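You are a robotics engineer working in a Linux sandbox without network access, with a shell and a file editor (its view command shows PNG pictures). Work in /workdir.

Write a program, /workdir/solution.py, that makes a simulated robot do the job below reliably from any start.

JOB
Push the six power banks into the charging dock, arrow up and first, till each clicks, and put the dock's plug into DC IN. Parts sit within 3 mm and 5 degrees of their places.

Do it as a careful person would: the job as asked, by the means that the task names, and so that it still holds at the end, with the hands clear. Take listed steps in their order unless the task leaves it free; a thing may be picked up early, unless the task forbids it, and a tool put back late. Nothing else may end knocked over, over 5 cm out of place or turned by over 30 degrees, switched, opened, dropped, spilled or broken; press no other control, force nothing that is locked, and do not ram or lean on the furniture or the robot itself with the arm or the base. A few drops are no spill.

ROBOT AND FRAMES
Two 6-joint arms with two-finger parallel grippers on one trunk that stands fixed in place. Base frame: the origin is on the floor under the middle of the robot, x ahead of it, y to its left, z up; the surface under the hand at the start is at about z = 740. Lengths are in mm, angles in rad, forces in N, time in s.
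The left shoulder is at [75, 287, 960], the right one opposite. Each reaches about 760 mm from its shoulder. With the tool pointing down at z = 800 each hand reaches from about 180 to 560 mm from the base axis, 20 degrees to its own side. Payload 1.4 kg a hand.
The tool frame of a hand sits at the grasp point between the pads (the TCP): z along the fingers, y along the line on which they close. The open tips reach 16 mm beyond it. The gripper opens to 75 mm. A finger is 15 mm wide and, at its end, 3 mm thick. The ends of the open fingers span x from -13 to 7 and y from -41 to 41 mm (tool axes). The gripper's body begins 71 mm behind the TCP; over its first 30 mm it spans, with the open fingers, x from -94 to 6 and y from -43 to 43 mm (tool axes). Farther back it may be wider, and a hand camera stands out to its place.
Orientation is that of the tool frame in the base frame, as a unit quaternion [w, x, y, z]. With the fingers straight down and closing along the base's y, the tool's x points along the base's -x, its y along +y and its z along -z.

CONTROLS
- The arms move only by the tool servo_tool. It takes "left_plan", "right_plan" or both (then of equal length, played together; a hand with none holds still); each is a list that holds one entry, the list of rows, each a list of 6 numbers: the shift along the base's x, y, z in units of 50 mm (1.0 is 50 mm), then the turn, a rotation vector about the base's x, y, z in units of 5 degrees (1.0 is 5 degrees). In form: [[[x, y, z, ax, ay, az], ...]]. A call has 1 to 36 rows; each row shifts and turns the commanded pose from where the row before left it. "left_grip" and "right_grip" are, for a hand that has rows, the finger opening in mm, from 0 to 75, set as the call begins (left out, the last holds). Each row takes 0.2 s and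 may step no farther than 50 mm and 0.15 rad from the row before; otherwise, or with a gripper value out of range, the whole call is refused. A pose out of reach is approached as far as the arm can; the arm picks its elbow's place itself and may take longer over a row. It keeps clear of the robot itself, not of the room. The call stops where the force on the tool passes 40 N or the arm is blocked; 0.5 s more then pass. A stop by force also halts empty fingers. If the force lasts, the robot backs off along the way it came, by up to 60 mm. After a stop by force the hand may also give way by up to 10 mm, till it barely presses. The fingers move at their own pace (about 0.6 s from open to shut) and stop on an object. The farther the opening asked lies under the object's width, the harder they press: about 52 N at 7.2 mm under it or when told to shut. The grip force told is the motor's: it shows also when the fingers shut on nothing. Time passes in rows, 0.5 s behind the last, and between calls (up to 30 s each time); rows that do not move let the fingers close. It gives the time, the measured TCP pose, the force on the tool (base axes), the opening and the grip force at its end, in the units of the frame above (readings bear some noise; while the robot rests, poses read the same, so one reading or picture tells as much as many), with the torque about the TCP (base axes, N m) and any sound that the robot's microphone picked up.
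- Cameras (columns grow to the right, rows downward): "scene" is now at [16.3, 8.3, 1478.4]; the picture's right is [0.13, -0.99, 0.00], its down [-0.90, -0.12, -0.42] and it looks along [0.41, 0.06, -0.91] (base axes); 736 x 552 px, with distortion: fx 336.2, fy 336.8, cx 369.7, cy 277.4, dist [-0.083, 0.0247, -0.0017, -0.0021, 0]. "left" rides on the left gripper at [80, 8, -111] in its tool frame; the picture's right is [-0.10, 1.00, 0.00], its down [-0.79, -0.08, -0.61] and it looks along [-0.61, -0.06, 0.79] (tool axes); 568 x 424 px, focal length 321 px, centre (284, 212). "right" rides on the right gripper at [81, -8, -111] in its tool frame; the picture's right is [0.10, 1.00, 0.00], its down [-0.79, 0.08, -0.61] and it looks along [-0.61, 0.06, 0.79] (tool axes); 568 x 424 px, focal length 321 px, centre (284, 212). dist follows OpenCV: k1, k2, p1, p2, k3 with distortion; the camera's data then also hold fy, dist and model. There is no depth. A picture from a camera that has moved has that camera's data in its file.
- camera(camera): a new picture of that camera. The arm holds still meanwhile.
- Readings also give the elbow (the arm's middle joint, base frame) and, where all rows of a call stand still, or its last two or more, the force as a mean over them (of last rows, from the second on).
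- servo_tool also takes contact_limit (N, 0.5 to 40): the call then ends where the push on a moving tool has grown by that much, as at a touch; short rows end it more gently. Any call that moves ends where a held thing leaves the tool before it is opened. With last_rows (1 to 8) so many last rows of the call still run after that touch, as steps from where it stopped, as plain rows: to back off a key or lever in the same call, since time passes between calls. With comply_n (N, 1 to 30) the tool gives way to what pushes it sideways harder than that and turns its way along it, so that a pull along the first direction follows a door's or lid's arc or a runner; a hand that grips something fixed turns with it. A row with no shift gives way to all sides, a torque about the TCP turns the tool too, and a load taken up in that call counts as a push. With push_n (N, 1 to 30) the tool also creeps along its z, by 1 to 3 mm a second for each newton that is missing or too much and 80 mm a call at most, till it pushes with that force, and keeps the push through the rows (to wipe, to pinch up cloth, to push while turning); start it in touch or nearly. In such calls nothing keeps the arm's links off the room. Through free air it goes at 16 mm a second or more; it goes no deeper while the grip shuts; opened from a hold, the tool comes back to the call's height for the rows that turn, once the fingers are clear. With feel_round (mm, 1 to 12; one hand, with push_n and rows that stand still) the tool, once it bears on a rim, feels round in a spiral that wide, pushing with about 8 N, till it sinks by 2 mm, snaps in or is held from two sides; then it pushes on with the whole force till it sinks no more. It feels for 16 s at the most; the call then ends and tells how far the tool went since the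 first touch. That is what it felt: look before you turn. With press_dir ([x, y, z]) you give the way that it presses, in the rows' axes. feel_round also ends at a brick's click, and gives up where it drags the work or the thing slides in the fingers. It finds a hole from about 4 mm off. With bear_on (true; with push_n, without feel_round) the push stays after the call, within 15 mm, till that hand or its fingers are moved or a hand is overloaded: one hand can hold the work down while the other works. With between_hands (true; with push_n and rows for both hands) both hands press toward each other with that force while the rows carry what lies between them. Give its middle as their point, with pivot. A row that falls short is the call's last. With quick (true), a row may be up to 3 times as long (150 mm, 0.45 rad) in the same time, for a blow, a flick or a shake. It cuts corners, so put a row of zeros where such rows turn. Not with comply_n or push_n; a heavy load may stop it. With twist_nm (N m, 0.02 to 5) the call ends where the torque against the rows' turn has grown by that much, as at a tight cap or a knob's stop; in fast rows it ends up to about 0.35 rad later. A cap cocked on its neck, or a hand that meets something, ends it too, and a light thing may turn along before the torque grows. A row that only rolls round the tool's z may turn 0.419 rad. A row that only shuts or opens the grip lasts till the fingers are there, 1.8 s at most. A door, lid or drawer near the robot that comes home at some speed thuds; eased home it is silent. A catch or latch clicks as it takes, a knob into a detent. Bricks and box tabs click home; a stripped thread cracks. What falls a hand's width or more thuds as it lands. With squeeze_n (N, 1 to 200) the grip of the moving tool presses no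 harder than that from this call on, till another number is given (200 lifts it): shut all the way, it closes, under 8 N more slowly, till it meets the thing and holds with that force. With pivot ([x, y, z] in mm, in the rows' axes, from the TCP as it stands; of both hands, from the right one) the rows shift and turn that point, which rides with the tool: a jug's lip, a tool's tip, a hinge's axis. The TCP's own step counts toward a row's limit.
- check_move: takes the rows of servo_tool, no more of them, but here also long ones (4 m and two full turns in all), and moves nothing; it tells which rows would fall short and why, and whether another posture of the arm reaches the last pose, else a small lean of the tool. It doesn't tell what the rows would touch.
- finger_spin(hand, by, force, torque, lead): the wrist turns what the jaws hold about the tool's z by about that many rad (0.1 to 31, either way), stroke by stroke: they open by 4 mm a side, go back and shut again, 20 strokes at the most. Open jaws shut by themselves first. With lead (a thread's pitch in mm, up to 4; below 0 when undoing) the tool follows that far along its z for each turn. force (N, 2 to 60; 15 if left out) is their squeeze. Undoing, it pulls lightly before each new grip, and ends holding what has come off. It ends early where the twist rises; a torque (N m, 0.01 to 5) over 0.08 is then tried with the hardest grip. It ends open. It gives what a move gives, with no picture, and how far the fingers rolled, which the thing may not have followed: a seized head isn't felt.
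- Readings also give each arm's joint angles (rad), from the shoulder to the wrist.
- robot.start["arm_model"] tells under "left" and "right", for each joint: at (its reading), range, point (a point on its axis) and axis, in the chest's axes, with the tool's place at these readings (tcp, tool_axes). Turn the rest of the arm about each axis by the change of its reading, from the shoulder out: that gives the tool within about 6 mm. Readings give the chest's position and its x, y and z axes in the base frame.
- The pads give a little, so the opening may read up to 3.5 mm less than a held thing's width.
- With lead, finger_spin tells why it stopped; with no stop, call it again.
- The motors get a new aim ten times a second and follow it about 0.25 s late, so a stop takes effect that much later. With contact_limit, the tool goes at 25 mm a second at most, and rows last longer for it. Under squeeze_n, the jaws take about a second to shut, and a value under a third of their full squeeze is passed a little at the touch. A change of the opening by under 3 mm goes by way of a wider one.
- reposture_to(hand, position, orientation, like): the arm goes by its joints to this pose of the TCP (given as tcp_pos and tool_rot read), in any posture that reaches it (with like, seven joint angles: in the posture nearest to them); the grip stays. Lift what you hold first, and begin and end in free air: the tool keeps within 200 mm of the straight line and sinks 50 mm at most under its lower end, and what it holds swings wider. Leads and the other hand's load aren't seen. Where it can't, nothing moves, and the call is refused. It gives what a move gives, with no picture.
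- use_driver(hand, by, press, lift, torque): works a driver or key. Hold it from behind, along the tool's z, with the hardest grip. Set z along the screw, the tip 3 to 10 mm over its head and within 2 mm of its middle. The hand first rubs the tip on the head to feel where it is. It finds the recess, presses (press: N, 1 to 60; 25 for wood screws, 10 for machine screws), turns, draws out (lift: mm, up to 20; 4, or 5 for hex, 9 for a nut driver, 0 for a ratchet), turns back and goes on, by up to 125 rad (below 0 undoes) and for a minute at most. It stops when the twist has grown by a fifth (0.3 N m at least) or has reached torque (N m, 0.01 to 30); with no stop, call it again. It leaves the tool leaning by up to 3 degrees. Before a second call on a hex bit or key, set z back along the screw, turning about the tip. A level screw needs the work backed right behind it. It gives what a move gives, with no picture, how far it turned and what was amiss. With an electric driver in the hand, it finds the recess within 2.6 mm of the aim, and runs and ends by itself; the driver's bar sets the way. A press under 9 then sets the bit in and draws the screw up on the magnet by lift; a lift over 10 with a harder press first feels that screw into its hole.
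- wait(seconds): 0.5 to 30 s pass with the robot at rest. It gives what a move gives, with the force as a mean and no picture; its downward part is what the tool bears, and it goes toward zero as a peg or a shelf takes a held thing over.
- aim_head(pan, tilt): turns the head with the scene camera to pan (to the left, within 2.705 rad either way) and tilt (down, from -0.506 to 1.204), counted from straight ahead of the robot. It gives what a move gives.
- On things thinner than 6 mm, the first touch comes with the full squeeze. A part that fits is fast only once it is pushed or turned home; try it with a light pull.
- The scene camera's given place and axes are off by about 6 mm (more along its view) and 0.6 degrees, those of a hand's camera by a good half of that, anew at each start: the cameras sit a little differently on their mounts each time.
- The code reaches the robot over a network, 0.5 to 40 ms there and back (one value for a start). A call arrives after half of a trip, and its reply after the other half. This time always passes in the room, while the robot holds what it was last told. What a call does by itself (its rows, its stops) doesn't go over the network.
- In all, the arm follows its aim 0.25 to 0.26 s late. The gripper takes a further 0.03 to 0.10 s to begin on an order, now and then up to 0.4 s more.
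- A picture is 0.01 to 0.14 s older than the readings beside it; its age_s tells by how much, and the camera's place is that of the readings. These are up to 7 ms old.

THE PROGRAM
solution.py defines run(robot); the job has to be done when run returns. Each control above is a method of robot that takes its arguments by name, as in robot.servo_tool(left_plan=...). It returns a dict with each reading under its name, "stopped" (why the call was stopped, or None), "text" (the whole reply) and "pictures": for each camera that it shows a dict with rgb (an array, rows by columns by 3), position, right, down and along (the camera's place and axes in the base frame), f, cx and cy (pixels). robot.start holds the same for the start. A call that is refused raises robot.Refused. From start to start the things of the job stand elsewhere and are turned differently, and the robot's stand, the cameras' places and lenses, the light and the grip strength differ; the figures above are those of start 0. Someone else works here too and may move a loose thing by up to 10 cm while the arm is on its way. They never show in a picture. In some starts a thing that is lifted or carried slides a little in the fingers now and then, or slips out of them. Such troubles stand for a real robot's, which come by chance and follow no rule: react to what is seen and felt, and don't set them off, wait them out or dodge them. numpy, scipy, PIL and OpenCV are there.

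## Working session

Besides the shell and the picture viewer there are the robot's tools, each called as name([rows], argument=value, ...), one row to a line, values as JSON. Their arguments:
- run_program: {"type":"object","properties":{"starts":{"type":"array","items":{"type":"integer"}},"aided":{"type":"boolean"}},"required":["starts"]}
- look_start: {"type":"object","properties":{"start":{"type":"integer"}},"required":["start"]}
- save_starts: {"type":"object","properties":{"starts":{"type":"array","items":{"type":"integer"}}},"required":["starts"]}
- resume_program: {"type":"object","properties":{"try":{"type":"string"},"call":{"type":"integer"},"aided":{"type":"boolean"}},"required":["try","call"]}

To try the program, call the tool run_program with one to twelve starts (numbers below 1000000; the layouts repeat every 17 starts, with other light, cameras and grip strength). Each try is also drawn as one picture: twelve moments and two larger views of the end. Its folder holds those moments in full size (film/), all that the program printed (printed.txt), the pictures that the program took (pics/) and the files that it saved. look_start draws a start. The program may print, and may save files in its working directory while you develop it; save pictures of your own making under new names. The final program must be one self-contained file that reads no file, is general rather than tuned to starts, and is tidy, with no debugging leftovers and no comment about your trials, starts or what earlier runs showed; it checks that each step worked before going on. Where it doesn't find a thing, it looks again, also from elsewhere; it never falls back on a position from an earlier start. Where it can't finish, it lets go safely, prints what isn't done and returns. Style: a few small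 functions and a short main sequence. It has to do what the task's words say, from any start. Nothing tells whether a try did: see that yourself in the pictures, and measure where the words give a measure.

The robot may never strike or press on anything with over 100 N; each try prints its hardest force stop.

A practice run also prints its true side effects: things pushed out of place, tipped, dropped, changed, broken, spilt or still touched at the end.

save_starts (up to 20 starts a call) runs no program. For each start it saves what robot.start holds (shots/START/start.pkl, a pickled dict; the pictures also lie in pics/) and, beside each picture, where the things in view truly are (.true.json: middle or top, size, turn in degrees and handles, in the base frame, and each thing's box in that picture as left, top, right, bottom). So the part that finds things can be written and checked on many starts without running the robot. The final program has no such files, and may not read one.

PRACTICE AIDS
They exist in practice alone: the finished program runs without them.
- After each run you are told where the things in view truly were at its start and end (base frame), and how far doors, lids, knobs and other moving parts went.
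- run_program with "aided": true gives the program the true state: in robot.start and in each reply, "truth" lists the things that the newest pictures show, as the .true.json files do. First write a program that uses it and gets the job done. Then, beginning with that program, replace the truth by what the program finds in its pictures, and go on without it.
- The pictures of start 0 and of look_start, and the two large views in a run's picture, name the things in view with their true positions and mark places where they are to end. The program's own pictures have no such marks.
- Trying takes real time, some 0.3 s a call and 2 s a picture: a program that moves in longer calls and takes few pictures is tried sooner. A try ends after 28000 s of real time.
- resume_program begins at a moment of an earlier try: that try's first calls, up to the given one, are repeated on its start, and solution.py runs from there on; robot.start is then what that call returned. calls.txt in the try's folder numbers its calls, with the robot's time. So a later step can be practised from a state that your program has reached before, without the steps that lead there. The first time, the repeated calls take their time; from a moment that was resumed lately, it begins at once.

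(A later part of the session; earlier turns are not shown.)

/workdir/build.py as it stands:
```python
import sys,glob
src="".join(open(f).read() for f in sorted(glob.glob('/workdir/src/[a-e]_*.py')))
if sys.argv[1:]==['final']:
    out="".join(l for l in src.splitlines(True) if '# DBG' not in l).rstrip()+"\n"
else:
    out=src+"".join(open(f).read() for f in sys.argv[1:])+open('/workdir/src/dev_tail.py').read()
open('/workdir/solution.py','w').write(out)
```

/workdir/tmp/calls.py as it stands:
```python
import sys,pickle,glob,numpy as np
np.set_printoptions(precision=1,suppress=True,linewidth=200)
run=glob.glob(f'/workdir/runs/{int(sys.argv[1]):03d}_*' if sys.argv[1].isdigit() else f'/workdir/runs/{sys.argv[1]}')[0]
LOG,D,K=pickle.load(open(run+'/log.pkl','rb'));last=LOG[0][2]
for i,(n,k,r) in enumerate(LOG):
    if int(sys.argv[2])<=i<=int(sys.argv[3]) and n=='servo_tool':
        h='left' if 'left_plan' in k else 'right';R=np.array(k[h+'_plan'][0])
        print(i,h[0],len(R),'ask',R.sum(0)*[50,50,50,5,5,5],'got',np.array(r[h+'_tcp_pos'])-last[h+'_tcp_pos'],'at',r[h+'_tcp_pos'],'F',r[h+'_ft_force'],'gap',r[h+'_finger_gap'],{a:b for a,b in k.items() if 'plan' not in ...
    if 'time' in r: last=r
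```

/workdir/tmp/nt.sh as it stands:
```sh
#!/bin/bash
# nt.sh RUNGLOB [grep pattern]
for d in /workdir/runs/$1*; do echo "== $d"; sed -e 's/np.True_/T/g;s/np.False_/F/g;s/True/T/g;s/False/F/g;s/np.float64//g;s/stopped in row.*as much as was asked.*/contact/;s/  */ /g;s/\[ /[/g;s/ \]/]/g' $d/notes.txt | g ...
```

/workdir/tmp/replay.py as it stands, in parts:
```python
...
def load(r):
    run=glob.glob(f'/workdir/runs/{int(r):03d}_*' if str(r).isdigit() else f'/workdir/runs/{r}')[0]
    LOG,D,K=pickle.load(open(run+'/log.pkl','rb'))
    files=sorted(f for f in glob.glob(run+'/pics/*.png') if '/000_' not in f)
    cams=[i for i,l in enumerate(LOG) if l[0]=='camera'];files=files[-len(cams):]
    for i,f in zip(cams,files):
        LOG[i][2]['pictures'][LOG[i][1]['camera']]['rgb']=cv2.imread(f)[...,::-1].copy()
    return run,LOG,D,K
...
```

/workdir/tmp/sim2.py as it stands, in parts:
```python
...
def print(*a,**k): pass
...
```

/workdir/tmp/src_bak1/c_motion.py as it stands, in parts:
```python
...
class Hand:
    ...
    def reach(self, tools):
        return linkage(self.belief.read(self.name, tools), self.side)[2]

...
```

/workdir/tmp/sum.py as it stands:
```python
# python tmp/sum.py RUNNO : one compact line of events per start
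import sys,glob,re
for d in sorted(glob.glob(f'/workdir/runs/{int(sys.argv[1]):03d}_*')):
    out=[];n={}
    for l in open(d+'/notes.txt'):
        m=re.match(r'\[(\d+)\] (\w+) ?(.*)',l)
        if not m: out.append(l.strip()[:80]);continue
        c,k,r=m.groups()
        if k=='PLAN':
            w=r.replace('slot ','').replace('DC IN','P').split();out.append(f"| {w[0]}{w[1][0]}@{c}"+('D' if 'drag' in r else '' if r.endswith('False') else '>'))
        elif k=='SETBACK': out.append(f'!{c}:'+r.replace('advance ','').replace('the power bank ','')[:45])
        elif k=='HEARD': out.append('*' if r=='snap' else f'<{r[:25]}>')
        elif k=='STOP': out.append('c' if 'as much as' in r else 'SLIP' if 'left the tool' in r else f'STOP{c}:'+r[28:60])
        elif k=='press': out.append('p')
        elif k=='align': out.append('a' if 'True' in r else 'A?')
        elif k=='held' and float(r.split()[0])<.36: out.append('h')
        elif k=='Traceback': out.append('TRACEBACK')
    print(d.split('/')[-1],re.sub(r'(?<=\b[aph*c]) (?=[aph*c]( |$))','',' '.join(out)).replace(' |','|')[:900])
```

```bash
cd /workdir && cat tmp/s1.txt | cut -c1-150 | head -32
```

```text
OK   4 slot 1 [207. -95.  84.] cl 219 16s DRAGl[ 253. -114.] r11/a-35t42
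OK   0 slot 3 [375. 121.  40.] cl 15 39s DRAGr[325. 121.] l9/a-10t38 l8/a-35t42+
OK   5 slot 6 [ 169. -327. -116.] cl 194 26s DRAGr[ 219. -327.] l6/a-28t42> r12/a-40t32
OK   3 slot 6 [ 359. -179.  -84.] cl 15 18s DRAGr[ 309. -179.] l10/a-35t32
OK   0 slot 6 [172. -74.  77.] cl 198 27s DRAGl[222. -74.] r5/a20t32r> r9/a-10t24 l9/a-40t32+
OK   3 slot 3 [ 224. -137.   57.] cl 133 15s r5/a30t10> l8/a-10t38 l8/a-35t42+
OK   8 slot 6 [194. 201.  20.] cl 185 23s DRAGl[244. 201.] l6/a30t0> r12/a-40t32
OK   0 slot 3 [212. -87.  77.] cl 158 19s DRAGl[258. -68.] r4/a-10t32 r8/a-35t42+
OK   10 slot 3 [225. 354.   9.] cl 262 21s DRAGl[260. 319.] l6/a30t4> r11/a-35t42
OK   1 slot 4 [463. 535.  71.] cl 19 18s DRAGl[427. 500.] DRAGl[377. 500.] l10/a-10t32 l9/a-40t32+
OK   7 slot 6 [624. 115.  36.] cl 21 21s DRAGl[577. 134.] l5/a0t42r r9/a-40t32+
OK   0 slot 3 [197.  89.  40.] cl 154 13s l4/a30t35rB> l9/a-10t38 l8/a-35t42+
OK   11 slot 6 [684. 225. -25.] cl 192 23s l0/a-40t42r
OK   5 slot 3 [ 166. -142.  101.] cl 206 19s DRAGr[ 216. -142.] r6/a0t35r> r9/a-10t38 r8/a-35t42+
OK   4 slot 4 [211. 220.  -5.] cl 279 36s r-1/a30t18rB> l6/a-10t4> r11/a-40t24
OK   7 slot 3 [678. 250. -21.] cl 192 15s l8/a-35t38 r8/a-35t42+
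OK   3 slot 1 [ 362. -185.  -84.] cl 12 15s DRAGl[ 327. -149.] l8/a-10t38 l8/a-35t42+
OK   11 slot 6 [224.  60.   8.] cl 178 37s DRAGl[259.  24.] r6/a20t4> r9/a-10t24 r9/a-40t32+
OK   8 slot 1 [ 454. -259.  -52.] cl 10 10s r6/a-10t0> r9/a-10t38 l8/a-35t42+
OK   10 slot 4 [204. -60. -57.] cl 204 18s l3/a30t7r> l8/a-20t14 l9/a-40t32+
OK   15 slot 6 [402.  41.  65.] cl 10 25s DRAGl[356.  22.] r12/a-40t32
OK   5 slot 1 [205. 249. -25.] cl 268 20s DRAGl[252. 230.] l4/a20t4> l7/a-10t38 l8/a-35t42+
```

```bash
cd /workdir && cp -r src tmp/src_bak5 && python build.py
```

```text
(no output)
```

run_program(starts=[90,82,70,92,93,94,102,105,107,110,111,119])

```text
start 90: the program ran to its end; ended at 706 s after 279 calls; force stops 0; side effects: none; picture: runs/027_start90/film.png
truly, at the start (base frame, mm): rental power bank middle [424.0, 58.0, 749.0], turned -71.0 degrees; rental power bank middle [406.0, 190.0, 749.0], turned -91.0 degrees; rental power bank middle [275.0, -7.0, 749.0], turned -82.0 degrees; rental power bank middle [240.0, 170.0, 749.0], turned -115.0 degrees; rental power bank middle [223.0, -129.0, 749.0], turned 11.0 degrees; rental power bank middle [244.0, -322.0, 749.0], turned 154.0 degrees; dock plug middle [422.0, -384.0, 747.0], turned -92.0 degrees; dock cord middle [428.0, -493.0, 743.0]
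truly, at the end (base frame, mm): rental power bank middle [421.0, -50.0, 774.0], turned -90.0 degrees; rental power bank middle [421.0, -128.0, 774.0], turned -90.0 degrees; rental power bank middle [421.0, -206.0, 774.0], turned -90.0 degrees; rental power bank middle [421.0, -206.0, 822.0], turned -90.0 degrees; rental power bank middle [421.0, -50.0, 822.0], turned -90.0 degrees; rental power bank middle [421.0, -128.0, 822.0], turned -90.0 degrees; dock plug middle [395.0, -272.0, 799.0], turned -89.0 degrees; dock cord middle [435.0, -432.0, 753.0]
advance: the power bank does not lie as it seemed to
All six power banks and the plug have clicked home.

start 82: the program ran to its end; ended at 615 s after 245 calls; force stops 0; side effects: none; picture: runs/027_start82/film.png
truly, at the start (base frame, mm): rental power bank middle [550.0, 187.0, 749.0], turned -98.0 degrees; rental power bank middle [643.0, 306.0, 749.0], turned -95.0 degrees; rental power bank middle [339.0, 102.0, 749.0], turned -104.0 degrees; rental power bank middle [353.0, 321.0, 749.0], turned -72.0 degrees; rental power bank middle [402.0, -37.0, 749.0], turned -11.0 degrees; rental power bank middle [404.0, -199.0, 749.0], turned 170.0 degrees; dock plug middle [479.0, -332.0, 747.0], turned -91.0 degrees; dock cord middle [517.0, -413.0, 743.0]
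truly, at the end (base frame, mm): rental power bank middle [521.0, 50.0, 774.0], turned -90.0 degrees; rental power bank middle [521.0, 50.0, 822.0], turned -90.0 degrees; rental power bank middle [521.0, -106.0, 822.0], turned -90.0 degrees; rental power bank middle [521.0, -28.0, 822.0], turned -90.0 degrees; rental power bank middle [521.0, -28.0, 774.0], turned -90.0 degrees; rental power bank middle [521.0, -106.0, 774.0], turned -90.0 degrees; dock plug middle [495.0, -172.0, 799.0], turned -90.0 degrees
advance: the power bank has left the fingers
All six power banks and the plug have clicked home.

start 70: the program ran to its end; ended at 547 s after 216 calls; force stops 0; side effects: none; picture: runs/027_start70/film.png
truly, at the start (base frame, mm): rental power bank middle [516.0, 50.0, 749.0], turned -83.0 degrees; rental power bank middle [515.0, 234.0, 749.0], turned -134.0 degrees; rental power bank middle [336.0, 47.0, 749.0], turned -59.0 degrees; rental power bank middle [359.0, 215.0, 749.0], turned -85.0 degrees; rental power bank middle [366.0, -108.0, 749.0], turned 14.0 degrees; rental power bank middle [377.0, -302.0, 749.0], turned -179.0 degrees; dock plug middle [457.0, -386.0, 747.0], turned -87.0 degrees; dock cord middle [513.0, -501.0, 743.0]
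truly, at the end (base frame, mm): rental power bank middle [521.0, -50.0, 774.0], turned -90.0 degrees; rental power bank middle [521.0, -128.0, 822.0], turned -90.0 degrees; rental power bank middle [521.0, -50.0, 822.0], turned -90.0 degrees; rental power bank middle [521.0, -206.0, 822.0], turned -90.0 degrees; rental power bank middle [521.0, -128.0, 774.0], turned -90.0 degrees; rental power bank middle [521.0, -206.0, 774.0], turned -90.0 degrees; dock plug middle [495.0, -273.0, 798.0], turned -88.0 degrees
advance: the left arm falls short of its way
recover: the left arm falls short of its way
advance: the power bank does not lie as it seemed to
All six power banks and the plug have clicked home.

start 92: the program ran to its end; ended at 629 s after 245 calls; force stops 0; side effects: none; picture: runs/027_start92/film.png
truly, at the start (base frame, mm): rental power bank middle [543.0, 132.0, 749.0], turned -54.0 degrees; rental power bank middle [614.0, 242.0, 749.0], turned -111.0 degrees; rental power bank middle [388.0, 77.0, 749.0], turned -50.0 degrees; rental power bank middle [398.0, 256.0, 749.0], turned -83.0 degrees; rental power bank middle [399.0, -64.0, 749.0], turned -26.0 degrees; rental power bank middle [403.0, -203.0, 749.0], turned -166.0 degrees; dock cord middle [526.0, -440.0, 743.0]
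truly, at the end (base frame, mm): rental power bank middle [521.0, 0.0, 774.0], turned -90.0 degrees; rental power bank middle [521.0, -78.0, 822.0], turned -90.0 degrees; rental power bank middle [521.0, 0.0, 822.0], turned -90.0 degrees; rental power bank middle [521.0, -156.0, 822.0], turned -90.0 degrees; rental power bank middle [521.0, -78.0, 774.0], turned -90.0 degrees; rental power bank middle [521.0, -156.0, 774.0], turned -90.0 degrees; dock plug middle [495.0, -222.0, 799.0], turned -91.0 degrees
advance: there is no room for the hand at the power bank
advance: the power bank does not lie as it seemed to
All six power banks and the plug have clicked home.

start 93: the program ran to its end; ended at 877 s after 324 calls; force stops 0; side effects: none; picture: runs/027_start93/film.png
truly, at the start (base frame, mm): rental power bank middle [523.0, 188.0, 749.0], turned -116.0 degrees; rental power bank middle [519.0, 295.0, 749.0], turned -76.0 degrees; rental power bank middle [220.0, 112.0, 749.0], turned -70.0 degrees; rental power bank middle [365.0, 361.0, 749.0], turned -100.0 degrees; rental power bank middle [299.0, -16.0, 749.0], turned 22.0 degrees; rental power bank middle [368.0, -215.0, 749.0], turned -142.0 degrees; dock plug middle [419.0, -312.0, 747.0], turned -88.0 degrees; dock cord middle [427.0, -403.0, 743.0]
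truly, at the end (base frame, mm): rental power bank middle [421.0, -28.0, 774.0], turned -90.0 degrees; rental power bank middle [421.0, -106.0, 774.0], turned -90.0 degrees; rental power bank middle [421.0, -106.0, 822.0], turned -90.0 degrees; rental power bank middle [421.0, 50.0, 822.0], turned -90.0 degrees; rental power bank middle [421.0, -28.0, 822.0], turned -90.0 degrees; rental power bank middle [421.0, 50.0, 774.0], turned -90.0 degrees; dock plug middle [396.0, -172.0, 798.0], turned -89.0 degrees; dock cord middle [436.0, -328.0, 752.0]
advance: the right arm falls short of its way
advance: the power bank does not lie as it seemed to
advance: the power bank has left the fingers
All six power banks and the plug have clicked home.

start 94: the program ran to its end; ended at 713 s after 273 calls; force stops 0; side effects: none; picture: runs/027_start94/film.png
truly, at the start (base frame, mm): rental power bank middle [448.0, 142.0, 749.0], turned -89.0 degrees; rental power bank middle [493.0, 283.0, 749.0], turned -96.0 degrees; rental power bank middle [227.0, 87.0, 749.0], turned -73.0 degrees; rental power bank middle [363.0, 298.0, 749.0], turned -71.0 degrees; rental power bank middle [327.0, -150.0, 749.0], turned -8.0 degrees; rental power bank middle [237.0, -174.0, 749.0], turned -164.0 degrees; dock plug middle [429.0, -382.0, 747.0], turned -87.0 degrees; dock cord middle [429.0, -461.0, 743.0]
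truly, at the end (base frame, mm): rental power bank middle [421.0, -78.0, 774.0], turned -90.0 degrees; rental power bank middle [421.0, -156.0, 774.0], turned -90.0 degrees; rental power bank middle [421.0, -156.0, 822.0], turned -90.0 degrees; rental power bank middle [421.0, 0.0, 822.0], turned -90.0 degrees; rental power bank middle [421.0, 0.0, 774.0], turned -90.0 degrees; rental power bank middle [421.0, -78.0, 822.0], turned -90.0 degrees; dock plug middle [395.0, -222.0, 799.0], turned -90.0 degrees; dock cord middle [437.0, -376.0, 752.0]
All six power banks and the plug have clicked home.

start 102: the program ran to its end; ended at 861 s after 321 calls; force stops 0; side effects: none; picture: runs/027_start102/film.png
truly, at the start (base frame, mm): rental power bank middle [438.0, 203.0, 749.0], turned -77.0 degrees; rental power bank middle [498.0, 333.0, 749.0], turned -100.0 degrees; rental power bank middle [277.0, 131.0, 749.0], turned -50.0 degrees; rental power bank middle [327.0, 329.0, 749.0], turned -119.0 degrees; rental power bank middle [212.0, -15.0, 749.0], turned -13.0 degrees; rental power bank middle [344.0, -48.0, 749.0], turned -169.0 degrees; dock plug middle [365.0, -269.0, 747.0], turned -89.0 degrees; dock cord middle [415.0, -390.0, 743.0]; dock leaflet middle [654.0, -19.0, 873.0], turned -81.0 degrees
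truly, at the end (base frame, mm): rental power bank middle [421.0, -28.0, 774.0], turned -90.0 degrees; rental power bank middle [421.0, 50.0, 822.0], turned -90.0 degrees; rental power bank middle [421.0, -28.0, 822.0], turned -90.0 degrees; rental power bank middle [421.0, -106.0, 774.0], turned -90.0 degrees; rental power bank middle [421.0, -106.0, 822.0], turned -90.0 degrees; rental power bank middle [421.0, 50.0, 774.0], turned -90.0 degrees; dock plug middle [395.0, -172.0, 799.0], turned -90.0 degrees; dock cord middle [434.0, -333.0, 753.0]
advance: the left arm falls short of its way
recover: the left arm falls short of its way
advance: the right arm falls short of its way
All six power banks and the plug have clicked home.

start 105: the program ran to its end; ended at 694 s after 283 calls; force stops 0; side effects: none; picture: runs/027_start105/film.png
truly, at the start (base frame, mm): rental power bank middle [421.0, 156.0, 749.0], turned -96.0 degrees; rental power bank middle [451.0, 267.0, 749.0], turned -101.0 degrees; rental power bank middle [317.0, 73.0, 749.0], turned -85.0 degrees; rental power bank middle [231.0, 210.0, 749.0], turned -75.0 degrees; rental power bank middle [311.0, -90.0, 749.0], turned -33.0 degrees; rental power bank middle [316.0, -239.0, 749.0], turned -174.0 degrees; dock plug middle [412.0, -346.0, 747.0], turned -95.0 degrees; dock cord middle [426.0, -447.0, 743.0]; dock leaflet middle [623.0, -14.0, 873.0], turned -91.0 degrees
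truly, at the end (base frame, mm): rental power bank middle [421.0, 0.0, 822.0], turned -90.0 degrees; rental power bank middle [421.0, -78.0, 822.0], turned -90.0 degrees; rental power bank middle [421.0, 0.0, 774.0], turned -90.0 degrees; rental power bank middle [421.0, -156.0, 822.0], turned -90.0 degrees; rental power bank middle [421.0, -78.0, 774.0], turned -90.0 degrees; rental power bank middle [421.0, -156.0, 774.0], turned -90.0 degrees; dock plug middle [395.0, -222.0, 799.0], turned -90.0 degrees; dock cord middle [435.0, -380.0, 753.0]
All six power banks and the plug have clicked home.

start 107: the program ran to its end; ended at 826 s after 324 calls; force stops 1, the hardest at 40 N; side effects: none; picture: runs/027_start107/film.png
truly, at the start (base frame, mm): rental power bank middle [424.0, 58.0, 749.0], turned -71.0 degrees; rental power bank middle [406.0, 190.0, 749.0], turned -91.0 degrees; rental power bank middle [275.0, -7.0, 749.0], turned -82.0 degrees; rental power bank middle [240.0, 170.0, 749.0], turned -115.0 degrees; rental power bank middle [223.0, -129.0, 749.0], turned 11.0 degrees; rental power bank middle [244.0, -322.0, 749.0], turned 154.0 degrees; dock plug middle [422.0, -384.0, 747.0], turned -92.0 degrees; dock cord middle [428.0, -493.0, 743.0]
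truly, at the end (base frame, mm): rental power bank middle [421.0, -50.0, 774.0], turned -90.0 degrees; rental power bank middle [421.0, -128.0, 774.0], turned -90.0 degrees; rental power bank middle [421.0, -50.0, 822.0], turned -90.0 degrees; rental power bank middle [421.0, -206.0, 822.0], turned -90.0 degrees; rental power bank middle [421.0, -206.0, 774.0], turned -90.0 degrees; rental power bank middle [421.0, -128.0, 822.0], turned -90.0 degrees; dock plug middle [396.0, -272.0, 798.0], turned -90.0 degrees; dock cord middle [435.0, -432.0, 752.0]
advance: the right arm falls short of its way
recover: the left arm was stopped: stopped in row 2 (right hand): the force on the tool passed its limit at 40 N (the readings are from after the stop); the commanded pose is now the measured one
advance: the right arm falls short of its way
recover: the right arm falls short of its way
All six power banks and the plug have clicked home.

start 110: the program ran to its end; ended at 719 s after 271 calls; force stops 0; side effects: none; picture: runs/027_start110/film.png
truly, at the start (base frame, mm): rental power bank middle [523.0, 188.0, 749.0], turned -116.0 degrees; rental power bank middle [519.0, 295.0, 749.0], turned -76.0 degrees; rental power bank middle [220.0, 112.0, 749.0], turned -70.0 degrees; rental power bank middle [365.0, 361.0, 749.0], turned -100.0 degrees; rental power bank middle [299.0, -16.0, 749.0], turned 22.0 degrees; rental power bank middle [368.0, -215.0, 749.0], turned -142.0 degrees; dock plug middle [419.0, -312.0, 747.0], turned -88.0 degrees; dock cord middle [427.0, -403.0, 743.0]
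truly, at the end (base frame, mm): rental power bank middle [421.0, -106.0, 774.0], turned -90.0 degrees; rental power bank middle [421.0, 50.0, 822.0], turned -90.0 degrees; rental power bank middle [421.0, -106.0, 822.0], turned -90.0 degrees; rental power bank middle [421.0, -28.0, 822.0], turned -90.0 degrees; rental power bank middle [421.0, -28.0, 774.0], turned -90.0 degrees; rental power bank middle [421.0, 50.0, 774.0], turned -90.0 degrees; dock plug middle [395.0, -173.0, 798.0], turned -87.0 degrees; dock cord middle [435.0, -330.0, 752.0]
advance: the power bank does not lie as it seemed to
All six power banks and the plug have clicked home.

start 111: the program ran to its end; ended at 798 s after 286 calls; force stops 0; side effects: none; picture: runs/027_start111/film.png
truly, at the start (base frame, mm): rental power bank middle [448.0, 142.0, 749.0], turned -89.0 degrees; rental power bank middle [493.0, 283.0, 749.0], turned -96.0 degrees; rental power bank middle [227.0, 87.0, 749.0], turned -73.0 degrees; rental power bank middle [363.0, 298.0, 749.0], turned -71.0 degrees; rental power bank middle [327.0, -150.0, 749.0], turned -8.0 degrees; rental power bank middle [237.0, -174.0, 749.0], turned -164.0 degrees; dock plug middle [429.0, -382.0, 747.0], turned -87.0 degrees; dock cord middle [429.0, -461.0, 743.0]
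truly, at the end (base frame, mm): rental power bank middle [421.0, -78.0, 774.0], turned -90.0 degrees; rental power bank middle [421.0, -156.0, 774.0], turned -90.0 degrees; rental power bank middle [421.0, -156.0, 822.0], turned -90.0 degrees; rental power bank middle [421.0, 0.0, 822.0], turned -90.0 degrees; rental power bank middle [421.0, 0.0, 774.0], turned -90.0 degrees; rental power bank middle [421.0, -78.0, 822.0], turned -90.0 degrees; dock plug middle [395.0, -222.0, 799.0], turned -89.0 degrees; dock cord middle [436.0, -377.0, 752.0]
advance: the power bank can't be lined up with slot 3
recover: the left arm falls short of its way
recover: there is no free spot within reach
recover: there is no free spot within reach
let_go: the left arm falls short of its way
advance: the power bank does not lie as it seemed to
All six power banks and the plug have clicked home.

start 119: the program ran to its end; ended at 1108 s after 421 calls; force stops 0; side effects: none; picture: runs/027_start119/film.png
truly, at the start (base frame, mm): rental power bank middle [438.0, 203.0, 749.0], turned -77.0 degrees; rental power bank middle [498.0, 333.0, 749.0], turned -100.0 degrees; rental power bank middle [277.0, 131.0, 749.0], turned -50.0 degrees; rental power bank middle [327.0, 329.0, 749.0], turned -119.0 degrees; rental power bank middle [212.0, -15.0, 749.0], turned -13.0 degrees; rental power bank middle [344.0, -48.0, 749.0], turned -169.0 degrees; dock plug middle [365.0, -269.0, 747.0], turned -89.0 degrees; dock cord middle [415.0, -390.0, 743.0]; dock leaflet middle [654.0, -20.0, 873.0], turned -81.0 degrees
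truly, at the end (base frame, mm): rental power bank middle [421.0, -28.0, 774.0], turned -90.0 degrees; rental power bank middle [421.0, 50.0, 822.0], turned -90.0 degrees; rental power bank middle [421.0, -28.0, 822.0], turned -90.0 degrees; rental power bank middle [421.0, -106.0, 774.0], turned -90.0 degrees; rental power bank middle [421.0, -106.0, 822.0], turned -90.0 degrees; rental power bank middle [421.0, 50.0, 774.0], turned -90.0 degrees; dock plug middle [394.0, -172.0, 799.0], turned -91.0 degrees; dock cord middle [434.0, -331.0, 753.0]
advance: the power bank has left the fingers
advance: the power bank does not lie as it seemed to
advance: the power bank has left the fingers
advance: the power bank has left the fingers
advance: the power bank has left the fingers
recover: the left arm was stopped: stopped in row 2 (right hand): the held thing left the tool; the commanded pose is now the measured one
All six power banks and the plug have clicked home.
```

```bash
cd /workdir; python tmp/sum.py 27 | cut -c1-560 | grep -E "short|STOP|room"; cat > tmp/short.py <<'EOF'
import pickle,glob,re,sys
for d in sorted(glob.glob('/workdir/runs/'+sys.argv[1]+'*')):
    LOG,D,K=pickle.load(open(d+'/log.pkl','rb'));n=0
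    for c,(nm,k,r) in enumerate(LOG):
        m=re.search(r'(left|right) hand out of reach.*',r.get('text',''))
        if m and n<7: n+=1;print(d[-12:],c,m.group(1),len(k.get(m.group(1)+'_plan',[[]])[0]),m.group(0)[57:200],r[m.group(1)+'_tcp_pos'],r[m.group(1)+'_finger_gap'])
EOF
python tmp/short.py 027
```

```text
027_start102 | 1l@16 aaa| 1l@38 pcpcp| 1l@52 * p| 2l@64 !75:the left arm falls short of its way  !76:recover the left arm falls short of its way | 2r@85 !96:the right arm falls short of its way | 2l@109 aa| 2l@128 pcpcp| 2l@142 * p| 3l@154 aa| 3l@173 * p| 4l@185 aaa* p| 5l@209>| 5r@227 aa* p| 6l@251D c| 6r@259 aa| 6l@279 * p| Pr@292 haaaap* p
027_start107 | 1l@16 aa| 1l@35 * p| 2l@47 aaa| 2l@68 * p| 3l@80>| 3r@99 !110:the right arm falls short of its way  STOP111:): the force on the tool passed  !111:recover the left arm was stopped: stopped in | 3r@124 !135:the right arm falls short of its way  !137:recover the right arm falls short of its way  hhhhc| 3r@149 aaa| 3r@172 cpcpcp| 3r@186 cpcpcp| 3r@200 c* p| 4r@212 aa* p| 5l@234 aa* p| 6l@257>| 6r@275 aa* p| Pr@298 aa* pp
027_start111 | 1r@16 aa| 1l@35 * p| 2r@48 aa| 2l@68 * p| 3l@81 a !95:can't be lined up with slot 3  !96:recover the left arm falls short of its way  !96:recover there is no free spot within reach  !96:recover there is no free spot within reach  c !99:let_go the left arm falls short of its way | 3r@103 !108:does not lie as it seemed to | 3r@117 aa| 3l@137 * p| 4l@150 aa* p| 5r@172 aa| 5l@193 * p| 6r@206> c| 6r@224 aa| 6l@243 * p| Pr@256 aaaa* pp
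027_start70 | 1l@16 !23:the left arm falls short of its way  !24:recover the left arm falls short of its way | 1r@33 aaa* p| 2r@58 aa* p| 3r@81 aaa* p| 4l@105 !110:does not lie as it seemed to | 4r@115 aa* p| 5l@137 aaa* p| 6r@162 aaa| 6r@182 * p| Pr@194 aa* pp
027_start92 | 1l@16 !21:there is no room for the hand at | 1r@30 aaa| 1r@51 * p| 2r@63 aaa* p| 3r@87 aaacpcpcp| 3r@113 p* p| 4l@127 aa* p| 5l@149 aaa* p| 6l@173 !178:does not lie as it seemed to | 6l@187 aa| 6r@209 * p| Pr@222 aa* pp
027_start93 | 1l@16> c| 1r@35 !46:the right arm falls short of its way | 1r@59 !62:does not lie as it seemed to | 1l@67 SLIP !76:has left the fingers | 1l@85 aa| 1l@105 * p| 2l@117>| 2l@135 aa| 2l@155 * p| 3l@167 aaa| 3l@188 * p| 4l@200 aa* p| 5r@222 aaa* p| 6r@248D c| 6l@256>| 6r@274 aaap* p| Pr@301 haa* pp
027_start102 76 left 22  row 3 (row 3: the arm would meet the robot's body; short by 5.0 mm and 0.087 rad) [313.6, -26.2, 790.2] 51.3
027_start102 96 right 12 : row 5 (row 5: the arm would meet the robot's body; short by 1.0 mm and 0.052 rad) [304.9, -12.5, 792.6] 51.3
027_start111 95 left 6  row 2 (row 2: the arm would meet the robot's body; short by 5.0 mm and 0.052 rad) [319.5, -166.8, 796.5] 50.7
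027_start111 96 left 36  row 1 (row 1: the arm would meet the robot's body; short by 7.0 mm and 0.087 rad) [319.5, -167.1, 797.1] 50.7
027_start111 99 left 5  row 1 (row 1: the arm would meet the robot's body; short by 8.0 mm and 0.0 rad) [320.1, -167.0, 781.4] 65.0
/027_start93 46 right 20 : row 19 (row 19: the arm would meet the robot's body; short by 4.0 mm and 0.105 rad) [316.5, 55.7, 791.9] 51.4
```

```bash
cd /workdir && for s in "102 64 77" "107 99 113" "111 81 100" "70 16 25" "93 35 47"; do set -- $s; echo "== $1"; tmp/nt.sh 027_start$1 "PLAN|held|down|gap|align|slide|SETBACK|lying" 120 | awk -v a=$2 -v b=$3 '{c=substr($1,2)+0} c>=a&&c<=b'; python tmp/calls.py 027_start$1 $(($2+5)) $3 | cut -c1-190; done
```

```text
== 102
[64] PLAN slot 2 left 3.45 [427. 201. 14.] grasp [-10. 0. 3. 0. -32. 0.] F
[67] lying 0.84 2 [2.87 -0.08 -0.2 0.02 -0.01 -0.64]
[69] lying 0.88 2 [-0.7 0.37 0.26 0.02 0.02 0.03]
[71] down [0.98 0.76 0.45 -0.11 -0.02 0.31]
[72] gap 51.40
[74] held 0.80 0 [-0.4 -0.24 0.69 -0.04 0.13 -0.24]
[75] SETBACK advance the left arm falls short of its way 
[76] SETBACK recover the left arm falls short of its way 
70 l 2 ask [-1.9 -1.  -6.8  0.2  0.2 -0.3] got [-2.5 -1.1 -8.3] at [421.7, 197.3, 782.6] F [0.0, 1.1, 1.6] gap 62.9 {}  t 180.4
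71 l 6 ask [  0.7   0.  -20.4  -0.2  -0.    0.2] got [  0.1   0.5 -21.2] at [421.8, 197.8, 761.4] F [-2.0, 0.2, 4.9] gap 62.9 {'contact_limit': 14}  t 182.1
72 l 4 ask [ 0.  0.  0. -0. -0.  0.] got [0.2 0.4 0.1] at [422.0, 198.2, 761.5] F [-1.7, 0.2, 5.3] gap 51.4 {'left_grip': 0.0}  t 183.6
73 l 6 ask [-0.  0. 34.  0. -0. -0.] got [-2.7  0.5 31.3] at [419.3, 198.7, 792.8] F [0.4, -0.3, -3.5] gap 51.4 {}  t 185.3
75 l 24 ask [-102.7 -235.9   -6.3    0.9    2.1  -12.8] got [ -89.6 -214.6    4.7] at [329.7, -15.9, 797.5] F [-4.6, 3.4, 16.3] gap 51.5 {}  t 198.2
76 l 22 ask [ 93.5 213.2 -13.8  -6.6   0.4  12.5] got [-16.1 -10.3  -7.3] at [313.6, -26.2, 790.2] F [0.8, -2.5, -2.5] gap 51.3 {}  t 204.2
77 l 13 ask [-12.1 -21.   -3.6   0.7  -3.7 -61.7] got [-12.  -20.5  -3.4] at [301.6, -46.7, 786.8] F [-0.1, -1.9, -1.4] gap 51.3 {}  t 208.2
== 107
[99] PLAN slot 3 right 6.91 [313. -10. 49.] grasp [0. 0. 3. 0. -42. 0.] F
[102] lying 0.90 2 [1.45 -1.27 -0.07 -0. 0.02 0.72]
[104] lying 0.88 2 [-2.52 0.63 0.7 -0.02 -0.05 -0.05]
[106] down [1.44 1.5 -0. -0.25 0.12 -0.26]
[107] gap 51.50
[109] held 0.83 0 [0.46 -1.1 0.71 0.18 0.17 -0.35]
[110] SETBACK advance the right arm falls short of its way 
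[111] SETBACK recover the left arm was stopped: stopped in row 2 (right hand): the force on the tool passed its limit at
105 r 2 ask [-2.  -0.5 -8.1  0.  -0.1  0.5] got [-2.1 -1.5 -8.5] at [310.4, -3.0, 792.2] F [-0.2, 0.0, 1.6] gap 62.8 {}  t 265.9
106 r 6 ask [  0.3   1.1 -22.    0.1  -0.   -0.1] got [ -1.6   1.1 -23.1] at [308.8, -1.9, 769.1] F [1.1, 0.2, 1.7] gap 62.8 {'contact_limit': 14}  t 267.6
107 r 4 ask [ 0.  0.  0. -0. -0. -0.] got [0.2 0.5 0.2] at [309.0, -1.4, 769.3] F [0.2, -0.5, 0.9] gap 51.5 {'right_grip': 0.0}  t 269.2
108 r 6 ask [-0.2 -0.3 34.5  0.  -0.  -0. ] got [-0.7 -2.9 31.3] at [308.3, -4.3, 800.6] F [-0.1, -0.2, -3.2] gap 51.5 {}  t 270.9
110 r 20 ask [  21.7 -194.7   -8.    -0.7   -1.3  -50.5] got [  29.6 -166.7    4.9] at [337.9, -171.0, 805.5] F [-16.1, -0.7, 20.2] gap 51.5 {}  t 278.0
111 l 2 ask [ 0.  0.  0.  0. -0.  0.] got [0. 0. 0.] at [181.6, 544.9, 1021.7] F [0.3, -0.5, -1.0] gap 74.4 {} stopped in row 2 (right hand): the force on the tool passed its limit  t 279.2
112 l 2 ask [ 0.  0.  0.  0. -0.  0.] got [0. 0. 0.] at [181.6, 544.9, 1021.7] F [0.1, -0.3, 0.1] gap 74.4 {}  t 280.2
113 r 18 ask [-29.7 169.3 -14.9  -8.7  -3.   48. ] got [-32.5 165.  -18.3] at [306.4, -7.0, 787.9] F [-1.6, -1.3, -0.3] gap 51.5 {}  t 285.6
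== 111
[81] PLAN slot 3 left 7.10 [493. 292. -4.] grasp [-10. 0. 3. 0. -35. 0.] F
[84] lying 0.95 2 [4.35 3.62 -0.43 0.03 -0.02 -0.31]
[86] lying 0.91 2 [-4.22 -1.82 -0.18 0.02 -0.11 0.1]
[88] down [-0.78 1. 0.39 -0.1 -0.34 0.04]
[89] gap 51.80
[91] held 0.87 0 [-1.78 -0.52 -0.46 0.49 0.38 0.03]
[94] held 0.68 0 [-1.23 -0.31 -7.02 -0.51 6.76 -0.15]
[94] align T [-15.16 0.56 -16.66 0.36 6.93 -0.5]
[95] slide (-14, -4) [-15.65 1.18 -9.79 0.3 3.68 -0.05] [1.0, -0.6, -2.6]
[95] SETBACK advance the power bank can't be lined up with slot 3 
[96] SETBACK recover the left arm falls short of its way 
[96] SETBACK recover there is no free spot within reach 
[96] SETBACK recover there is no free spot within reach 
[99] SETBACK let_go the left arm falls short of its way 
87 l 2 ask [-3.7 -1.6 -6.1 -0.1 -0.3 -0.3] got [-4.1 -0.9 -7.2] at [479.1, 283.3, 782.5] F [0.3, -0.2, 0.9] gap 63.2 {}  t 247.4
88 l 6 ask [  0.9  -0.7 -20.4  -0.1  -0.5   0.1] got [  2.1   0.1 -20. ] at [481.2, 283.4, 762.5] F [2.6, 0.4, -1.8] gap 63.2 {'contact_limit': 14}  t 249.2
89 l 4 ask [0. 0. 0. 0. 0. 0.] got [ 0.   0.  -0.1] at [481.2, 283.4, 762.4] F [-0.4, -0.4, 0.2] gap 51.8 {'left_grip': 0.0}  t 250.7
90 l 6 ask [-0.3  0.  33.8  0.   0.  -0. ] got [-3.8  0.8 30.1] at [477.4, 284.2, 792.5] F [-0.3, -0.9, -2.4] gap 51.8 {}  t 252.5
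92 l 36 ask [-162.  -306.5   39.3   -3.8   -0.5  -57.3] got [-161.2 -305.3   40.9] at [316.2, -21.1, 833.4] F [-2.6, 2.5, -0.5] gap 50.7 {}  t 274.6
93 l 21 ask [   4.5 -145.6  -40.3   -0.1    2.1   62.7] got [   5.1 -146.1  -40.1] at [321.3, -167.2, 793.3] F [0.5, -2.1, -1.8] gap 50.7 {}  t 279.3
95 l 6 ask [ 8.3 -0.6 10.2 -0.5 -6.9  0.7] got [-1.8  0.4  3.2] at [319.5, -166.8, 796.5] F [1.0, -0.6, -2.6] gap 50.7 {}  t 281.0
96 l 36 ask [ 70.8 339.    2.5   7.1  -2.1 -57.5] got [ 0.  -0.3  0.6] at [319.5, -167.1, 797.1] F [0.2, 0.0, -2.1] gap 50.7 {}  t 301.9
97 l 7 ask [  0.1  -0.3 -20.5  -0.   -0.    0. ] got [  0.9  -0.1 -16. ] at [320.4, -167.2, 781.1] F [0.5, -2.0, -1.2] gap 50.7 {'contact_limit': 8} stopped in row 7 (left hand): the force o
98 l 4 ask [ 0.  0.  0.  0. -0.  0.] got [-0.1 -0.1 -0.1] at [320.3, -167.3, 781.0] F [0.6, -1.3, -1.3] gap 65.0 {'left_grip': 65.0}  t 305.8
99 l 5 ask [-12.3   0.5  31.7  -0.    0.   -0. ] got [-0.2  0.3  0.4] at [320.1, -167.0, 781.4] F [0.9, -0.1, -0.4] gap 65.0 {}  t 306.5
100 r 2 ask [ 0.  0.  0. -0. -0. -0.] got [0.  0.  0.1] at [180.5, -545.8, 1019.8] F [0.1, 1.0, -0.7] gap 75.1 {}  t 307.5
== 70
[16] PLAN slot 1 left 7.75 [532. 51. 6.] grasp [-35. 0. 7. -8. -42. 3.] F
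[19] lying 0.88 2 [-0.19 -5.84 0.02 0.01 0.03 0.3]
[21] lying 0.84 2 [1.27 -1. 0.41 0.02 0.03 -0.07]
[23] SETBACK advance the left arm falls short of its way 
[24] SETBACK recover the left arm falls short of its way 
22 l 2 ask [ 0.8 -1.  -6.1 -0.3 -0.1 -0.4] got [ 0.2 -0.1 -5.7] at [474.5, 46.1, 773.5] F [0.2, 0.0, 1.2] gap 63.0 {}  t 53.2
23 l 6 ask [ -0.   -0.1 -23.4  -0.2  -0.1   0.1] got [18.9 -7.4 -9.8] at [493.4, 38.7, 763.7] F [-1.4, 0.8, 9.7] gap 62.8 {'contact_limit': 14}  t 54.9
24 l 5 ask [ 0.5 -0.4 25.8 -0.1 -0.1 -0. ] got [-17.4   7.7   9.5] at [476.0, 46.4, 773.2] F [0.5, -0.6, -1.6] gap 62.8 {}  t 56.5
25 l 5 ask [ 0.5 -0.4 25.7 -0.  -0.1 -0. ] got [ 0.5 -1.1 24.7] at [476.5, 45.3, 797.9] F [0.3, 0.4, -1.0] gap 62.8 {}  t 58.0
== 93
[35] PLAN slot 1 right 6.93 [294. -17. 111.] grasp [-10. 0. 3. 0. -35. 0.] F
[38] lying 0.93 2 [5.01 4.71 -0.11 -0. -0.02 0.39]
[40] lying 0.90 2 [0.84 0.47 0.16 0.01 0.04 0.05]
[42] down [-0.09 0.28 0.03 0.15 -0.06 0.15]
[43] gap 51.40
[45] held 0.71 0 [-0.17 0.41 0.41 -0.33 -0.06 -0.23]
[46] SETBACK advance the right arm falls short of its way 
41 r 2 ask [-1.2 -0.  -5.2 -0.1 -0.4 -0.3] got [-2.7 -0.5 -5.8] at [296.0, -20.6, 784.3] F [-0.6, -0.6, 0.1] gap 63.0 {}  t 106.8
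42 r 6 ask [  1.6   0.6 -21.3  -0.    0.1  -0.2] got [  1.3   0.6 -21.2] at [297.3, -20.0, 763.1] F [2.8, 0.6, 0.4] gap 63.0 {'contact_limit': 14}  t 108.5
43 r 4 ask [ 0.  0.  0. -0.  0.  0.] got [ 0.2 -0.5 -0.2] at [297.5, -20.5, 762.9] F [0.4, 0.2, 0.5] gap 51.4 {'right_grip': 0.0}  t 110.1
44 r 6 ask [-0.2 -0.1 33.8 -0.   0.   0. ] got [-0.7 -0.5 32.6] at [296.8, -21.0, 795.5] F [-0.3, -0.7, -3.3] gap 51.4 {}  t 111.8
46 r 20 ask [  22.1   83.2   -4.8    5.     6.1 -111.7] got [19.7 76.7 -3.6] at [316.5, 55.7, 791.9] F [-1.9, -2.6, -0.7] gap 51.4 {}  t 116.6
47 l 2 ask [ 0. -0.  0. -0.  0. -0.] got [0. 0. 0.] at [179.8, 544.8, 1020.1] F [-0.1, -0.8, -0.6] gap 74.7 {}  t 117.5
```

```bash
cd /workdir && diff -r tmp/src_bak4 src | head -150; cat tmp/ov.py; ls runs/027_start102/film; sed -n 70,80p runs/027_start102/calls.txt | cut -c1-200
```

```text
diff -r tmp/src_bak4/b_vision.py src/b_vision.py
162c162,167
< FACE_MARKS = [mark(JACK - [0.7, 0, 0], 14, 18, lambda r, d: inside(np.hypot(r, d) - 7.5) - 1.5 * inside(np.hypot(r, d) - 3.5)),
---
> def jack_shade(right, down):
>     return inside(np.hypot(right, down) - 7.5) - 1.5 * inside(np.hypot(right, down) - 3.5)
> 
> 
> # The jack and its rim, the slots' numbers and the ends of their strips; a bank's arrow and its port.
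> FACE_MARKS = [mark(JACK - [0.7, 0, 0], 14, 18, jack_shade),
diff -r tmp/src_bak4/c_motion.py src/c_motion.py
6a7,10
> def apart(thing, other):
>     return norm((thing.pose - other.pose)[:2, 3])
> 
> 
73a78
>         self.reply = reply  # DBG
77c82,84
<         self.clicked |= "snap" in str(reply.get("heard"))
---
>         heard = str(reply.get("heard"))
>         if "snap" in heard or "pop" in heard:  # a catch snaps as it takes and pops as it lets go
>             self.clicked = heard.rfind("snap") > heard.rfind("pop")
96d102
<         return reply  # DBG
112a119,120
>         if gap is not None and gap < self.gap - 5:
>             self.grip(gap)
220a229,235
> def in_vain(hand, thing, takings, within):
>     """For each way of taking a thing, how much speaks against it from plans that came to nothing."""
>     return sum(2 * (distance(plan.thing.pose, thing.pose) < 30)
>                + (plan.hand is hand) * (0.5 + (distance(plan.grasp.taking, takings) < within))
>                for plan in hand.table.tried)
> 
> 
222c237
<     """The roomiest and least awkward grasp; what was tried in vain counts against it."""
---
>     """The roomiest and least awkward grasp."""
224,227c239
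<     score = room - grasps.awkward
<     for plan in hand.table.tried:
<         alike = distance(plan.grasp.taking, grasps.taking) < 15
<         score -= 2 * (distance(plan.thing.pose, thing.pose) < 30) + (plan.hand is hand) * (0.5 + alike)
---
>     score = room - grasps.awkward - in_vain(hand, thing, grasps.taking, 15)
269c281
<     tilt, yaw, roll = grid([0, 20, 35], np.arange(0, 360, 20), [0, -20, 20]).T
---
>     tilt, yaw, roll = grid([0, -20, 20, 35], np.arange(0, 360, 20), [0, -20, 20]).T
277,278c289,291
<             room = np.min([hand.slack(pose @ tools, 0, boxes) for pose in (frame(z=45) @ way[0], way[0], way[-1])], axis=0)
<             score = np.where(room > 4, gain + np.minimum(room, 15) - 0.1 * (tilt + np.abs(roll)), -np.inf)
---
>             room = np.min([hand.slack(p @ tools, 0, boxes) for p in (frame(z=45) @ way[0], way[0], way[-1])], axis=0)
>             against = 0.1 * (np.abs(tilt) + np.abs(roll)) + 6 * in_vain(hand, thing, tools, 110)
>             score = np.where(room > 4, gain + np.minimum(room, 15) - against, -np.inf)
287c300
<     def apart(thing):
---
>     def from_dock(thing):
290c303
<     things = sorted(table.loose(socket.part), key=apart)
---
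>     things = sorted(table.loose(socket.part), key=from_dock)
294c307
<     for group, enough in [([thing], 0) for thing in things if apart(thing) < 75] + [(things, 4)]:
---
>     for group, enough in [([thing], 0) for thing in things if from_dock(thing) < 75] + [(things, 4)]:
diff -r tmp/src_bak4/d_job.py src/d_job.py
4a5
> FINGERS_BOX = (frame(-43, 0, -26), np.array([108., 134., 92.]))  # dark like the plug, so painted out in its search
8c9,10
<     hand.go(frame(170, 520 * hand.side, 1020) @ stance(0, 40 * hand.side), margin=12 if hand.taught else 30, gap=75)
---
>     read = frame(180, 545 * hand.side, 1020) @ stance(12, 50 * hand.side)
>     hand.go(hand.belief.true(hand.name, read), margin=12 if hand.taught else 30, gap=75)
32a35
>     view.cover(view.grey, inv(view.pose) @ view.tool @ FINGERS_BOX[0], FINGERS_BOX[1], 1.)
103c106,107
<         poses = [search_bank([head, close], [belief.camera(view)(belief.state) for view in (head, close)], guess[:3, 3])]
---
>         cameras = [belief.camera(view)(belief.state) for view in (head, close)]
>         poses, spread = [search_bank([head, close], cameras, guess[:3, 3])], LOOSELY
105,108c109,111
<         poses = find(table, close, part, guess[:3, 3])
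<     seen = None
<     for pose in poses[:1]:
<         sight = belief.sight(close, lambda state: pose, match_close(part), (12, 6, 3, 3), LOOSELY if part is BANK else FLAT)
---
>         poses, spread = find(table, close, part, guess[:3, 3]), FLAT
>     for pose in poses:
>         sight = belief.sight(close, lambda state: pose, match_close(part), (12, 6, 3, 3), spread)
110,111c113,114
<         if sight.share > 0.3:
<             seen = Thing(part, pose @ sight.pose)
---
>         seen = Thing(part, pose @ sight.pose)
>         if sight.share > 0.3 and apart(seen, thing) < 40:
113,114c116,117
<             seen = Thing(part, flat if lies_flat(seen) else seen.pose @ frame(z=3))
<     table.replace(thing, seen or thing)
---
>             table.replace(thing, Thing(part, flat if lies_flat(seen) else seen.pose @ frame(z=3)))
>             break
168c171
<         if belief.adopt(sight, 0.5 if spread is FLAT and pose is last else 0.35):
---
>         if belief.adopt(sight, 0.5 if part is BANK and spread is FLAT and pose is last else 0.35):
179,180c182,183
<         return depth, hand.belief.sight(view, lambda state: table.entering(socket, depth, state), match_close(part, depth),
<                                         (10, 5, 3), (6, 0.4, 1, 0.3, 1.2, 0.4))
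---
>         return depth, hand.belief.sight(view, lambda state: table.entering(socket, depth, state),
>                                         match_close(part, depth), (10, 5, 3), (6, 0.4, 1, 0.3, 1.2, 0.4))
260,261d262
<     if socket and hand.clicked:
<         hand.table.done.add(socket.name)
264c265,268
<     hand.move(frame(z=18) @ hand.pose() @ frame(z=-18), pace=10)
---
>     if socket and hand.clicked:
>         hand.table.done.add(socket.name)
>     back = unit(hand.pose()[:3, 0] * (1, 1, 0))
>     hand.move(frame(*12 * back + 32 * UP) @ hand.pose(), pace=10)
295,296c299,300
<     reply = hand.move(*poses, touching=depths[-1] > 0, **options)
<     say("slide", depths, nose(hand, socket), reply[hand.name + "_ft_force"])  # DBG
---
>     hand.move(*poses, touching=depths[-1] > 0, **options)
>     say("slide", depths, nose(hand, socket), hand.reply[hand.name + "_ft_force"])  # DBG
309,310c313,314
<     reply = hand.servo(hand.belief.read(hand.name, tools), touching=True, contact_limit=28)
<     say("press", force, nose(hand, socket), reply[hand.name + "_ft_force"], (reply["stopped"] or "")[:18])  # DBG
---
>     hand.servo(hand.belief.read(hand.name, tools), touching=True, contact_limit=28)
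>     say("press", force, nose(hand, socket), hand.reply[hand.name + "_ft_force"], (hand.reply["stopped"] or "")[:18])  # DBG
352c356,357
<         press(hand, socket, force)
---
>         if not hand.clicked:
>             press(hand, socket, force)
377,381c382,385
<         doubtful = survey(robot, table, hands, socket.part) or [
<             thing for thing in table.loose(socket.part) for plan in table.tried[-1:]
<             if norm((thing.pose - plan.thing.pose)[:2, 3]) < 45]
<         for thing in doubtful:
<             inspect(robot, hands, thing)
# overlay: python tmp/ov.py run ncols scale call [call...]
import sys,pickle,glob,cv2,numpy as np
run=glob.glob(f'/workdir/runs/{int(sys.argv[1]):03d}_*' if sys.argv[1].isdigit() else f'/workdir/runs/{sys.argv[1]}')[0];nc=int(sys.argv[2]);sc=float(sys.argv[3])
LOG,D,K=pickle.load(open(run+'/log.pkl','rb'));ims=[]
files=sorted(f for f in glob.glob(run+'/pics/*.png') if '/000_' not in f)
cams=[i for i,l in enumerate(LOG) if l[0]=='camera'];files=files[-len(cams):]
for c in (map(int,sys.argv[4:]) if sys.argv[4:] else cams):
    f=files[cams.index(c)];im=(255*(cv2.imread(f)/255.)**.65).astype(np.uint8);k=568*sc/im.shape[1]
    im=cv2.resize(im,(int(568*sc),int(424*sc)),interpolation=cv2.INTER_CUBIC)
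    for d in D:
        if d['call']==c:
            for p,e in zip(d['pixels'],d['error']): cv2.circle(im,tuple(((p+.5)*k).astype(int)),1+(sc>1.4),(0,255,0) if abs(e)<1 else (0,0,255),-1)
    if 'scene' not in f: im=np.ascontiguousarray(im[::-1,::-1])
    cv2.putText(im,str(c),(5,20),0,.6,(0,255,0),2);ims.append(im)
while len(ims)%nc: ims.append(ims[0]*0)
cv2.imwrite('/workdir/tmp/a.png',np.vstack([np.hstack(ims[i:i+nc]) for i in range(0,len(ims),nc)]))
00_0s.png
01_42s.png
02_80s.png
03_139s.png
04_210s.png
05_265s.png
06_388s.png
07_520s.png
08_660s.png
09_697s.png
10_787s.png
11_861s.png
70 180.4 s servo_tool
71 182.1 s servo_tool
72 183.6 s servo_tool
73 185.3 s servo_tool
74 185.4 s camera
75 198.2 s servo_tool
76 204.2 s servo_tool
77 208.2 s servo_tool
78 208.2 s camera
79 210.4 s servo_tool
80 212.0 s servo_tool
```

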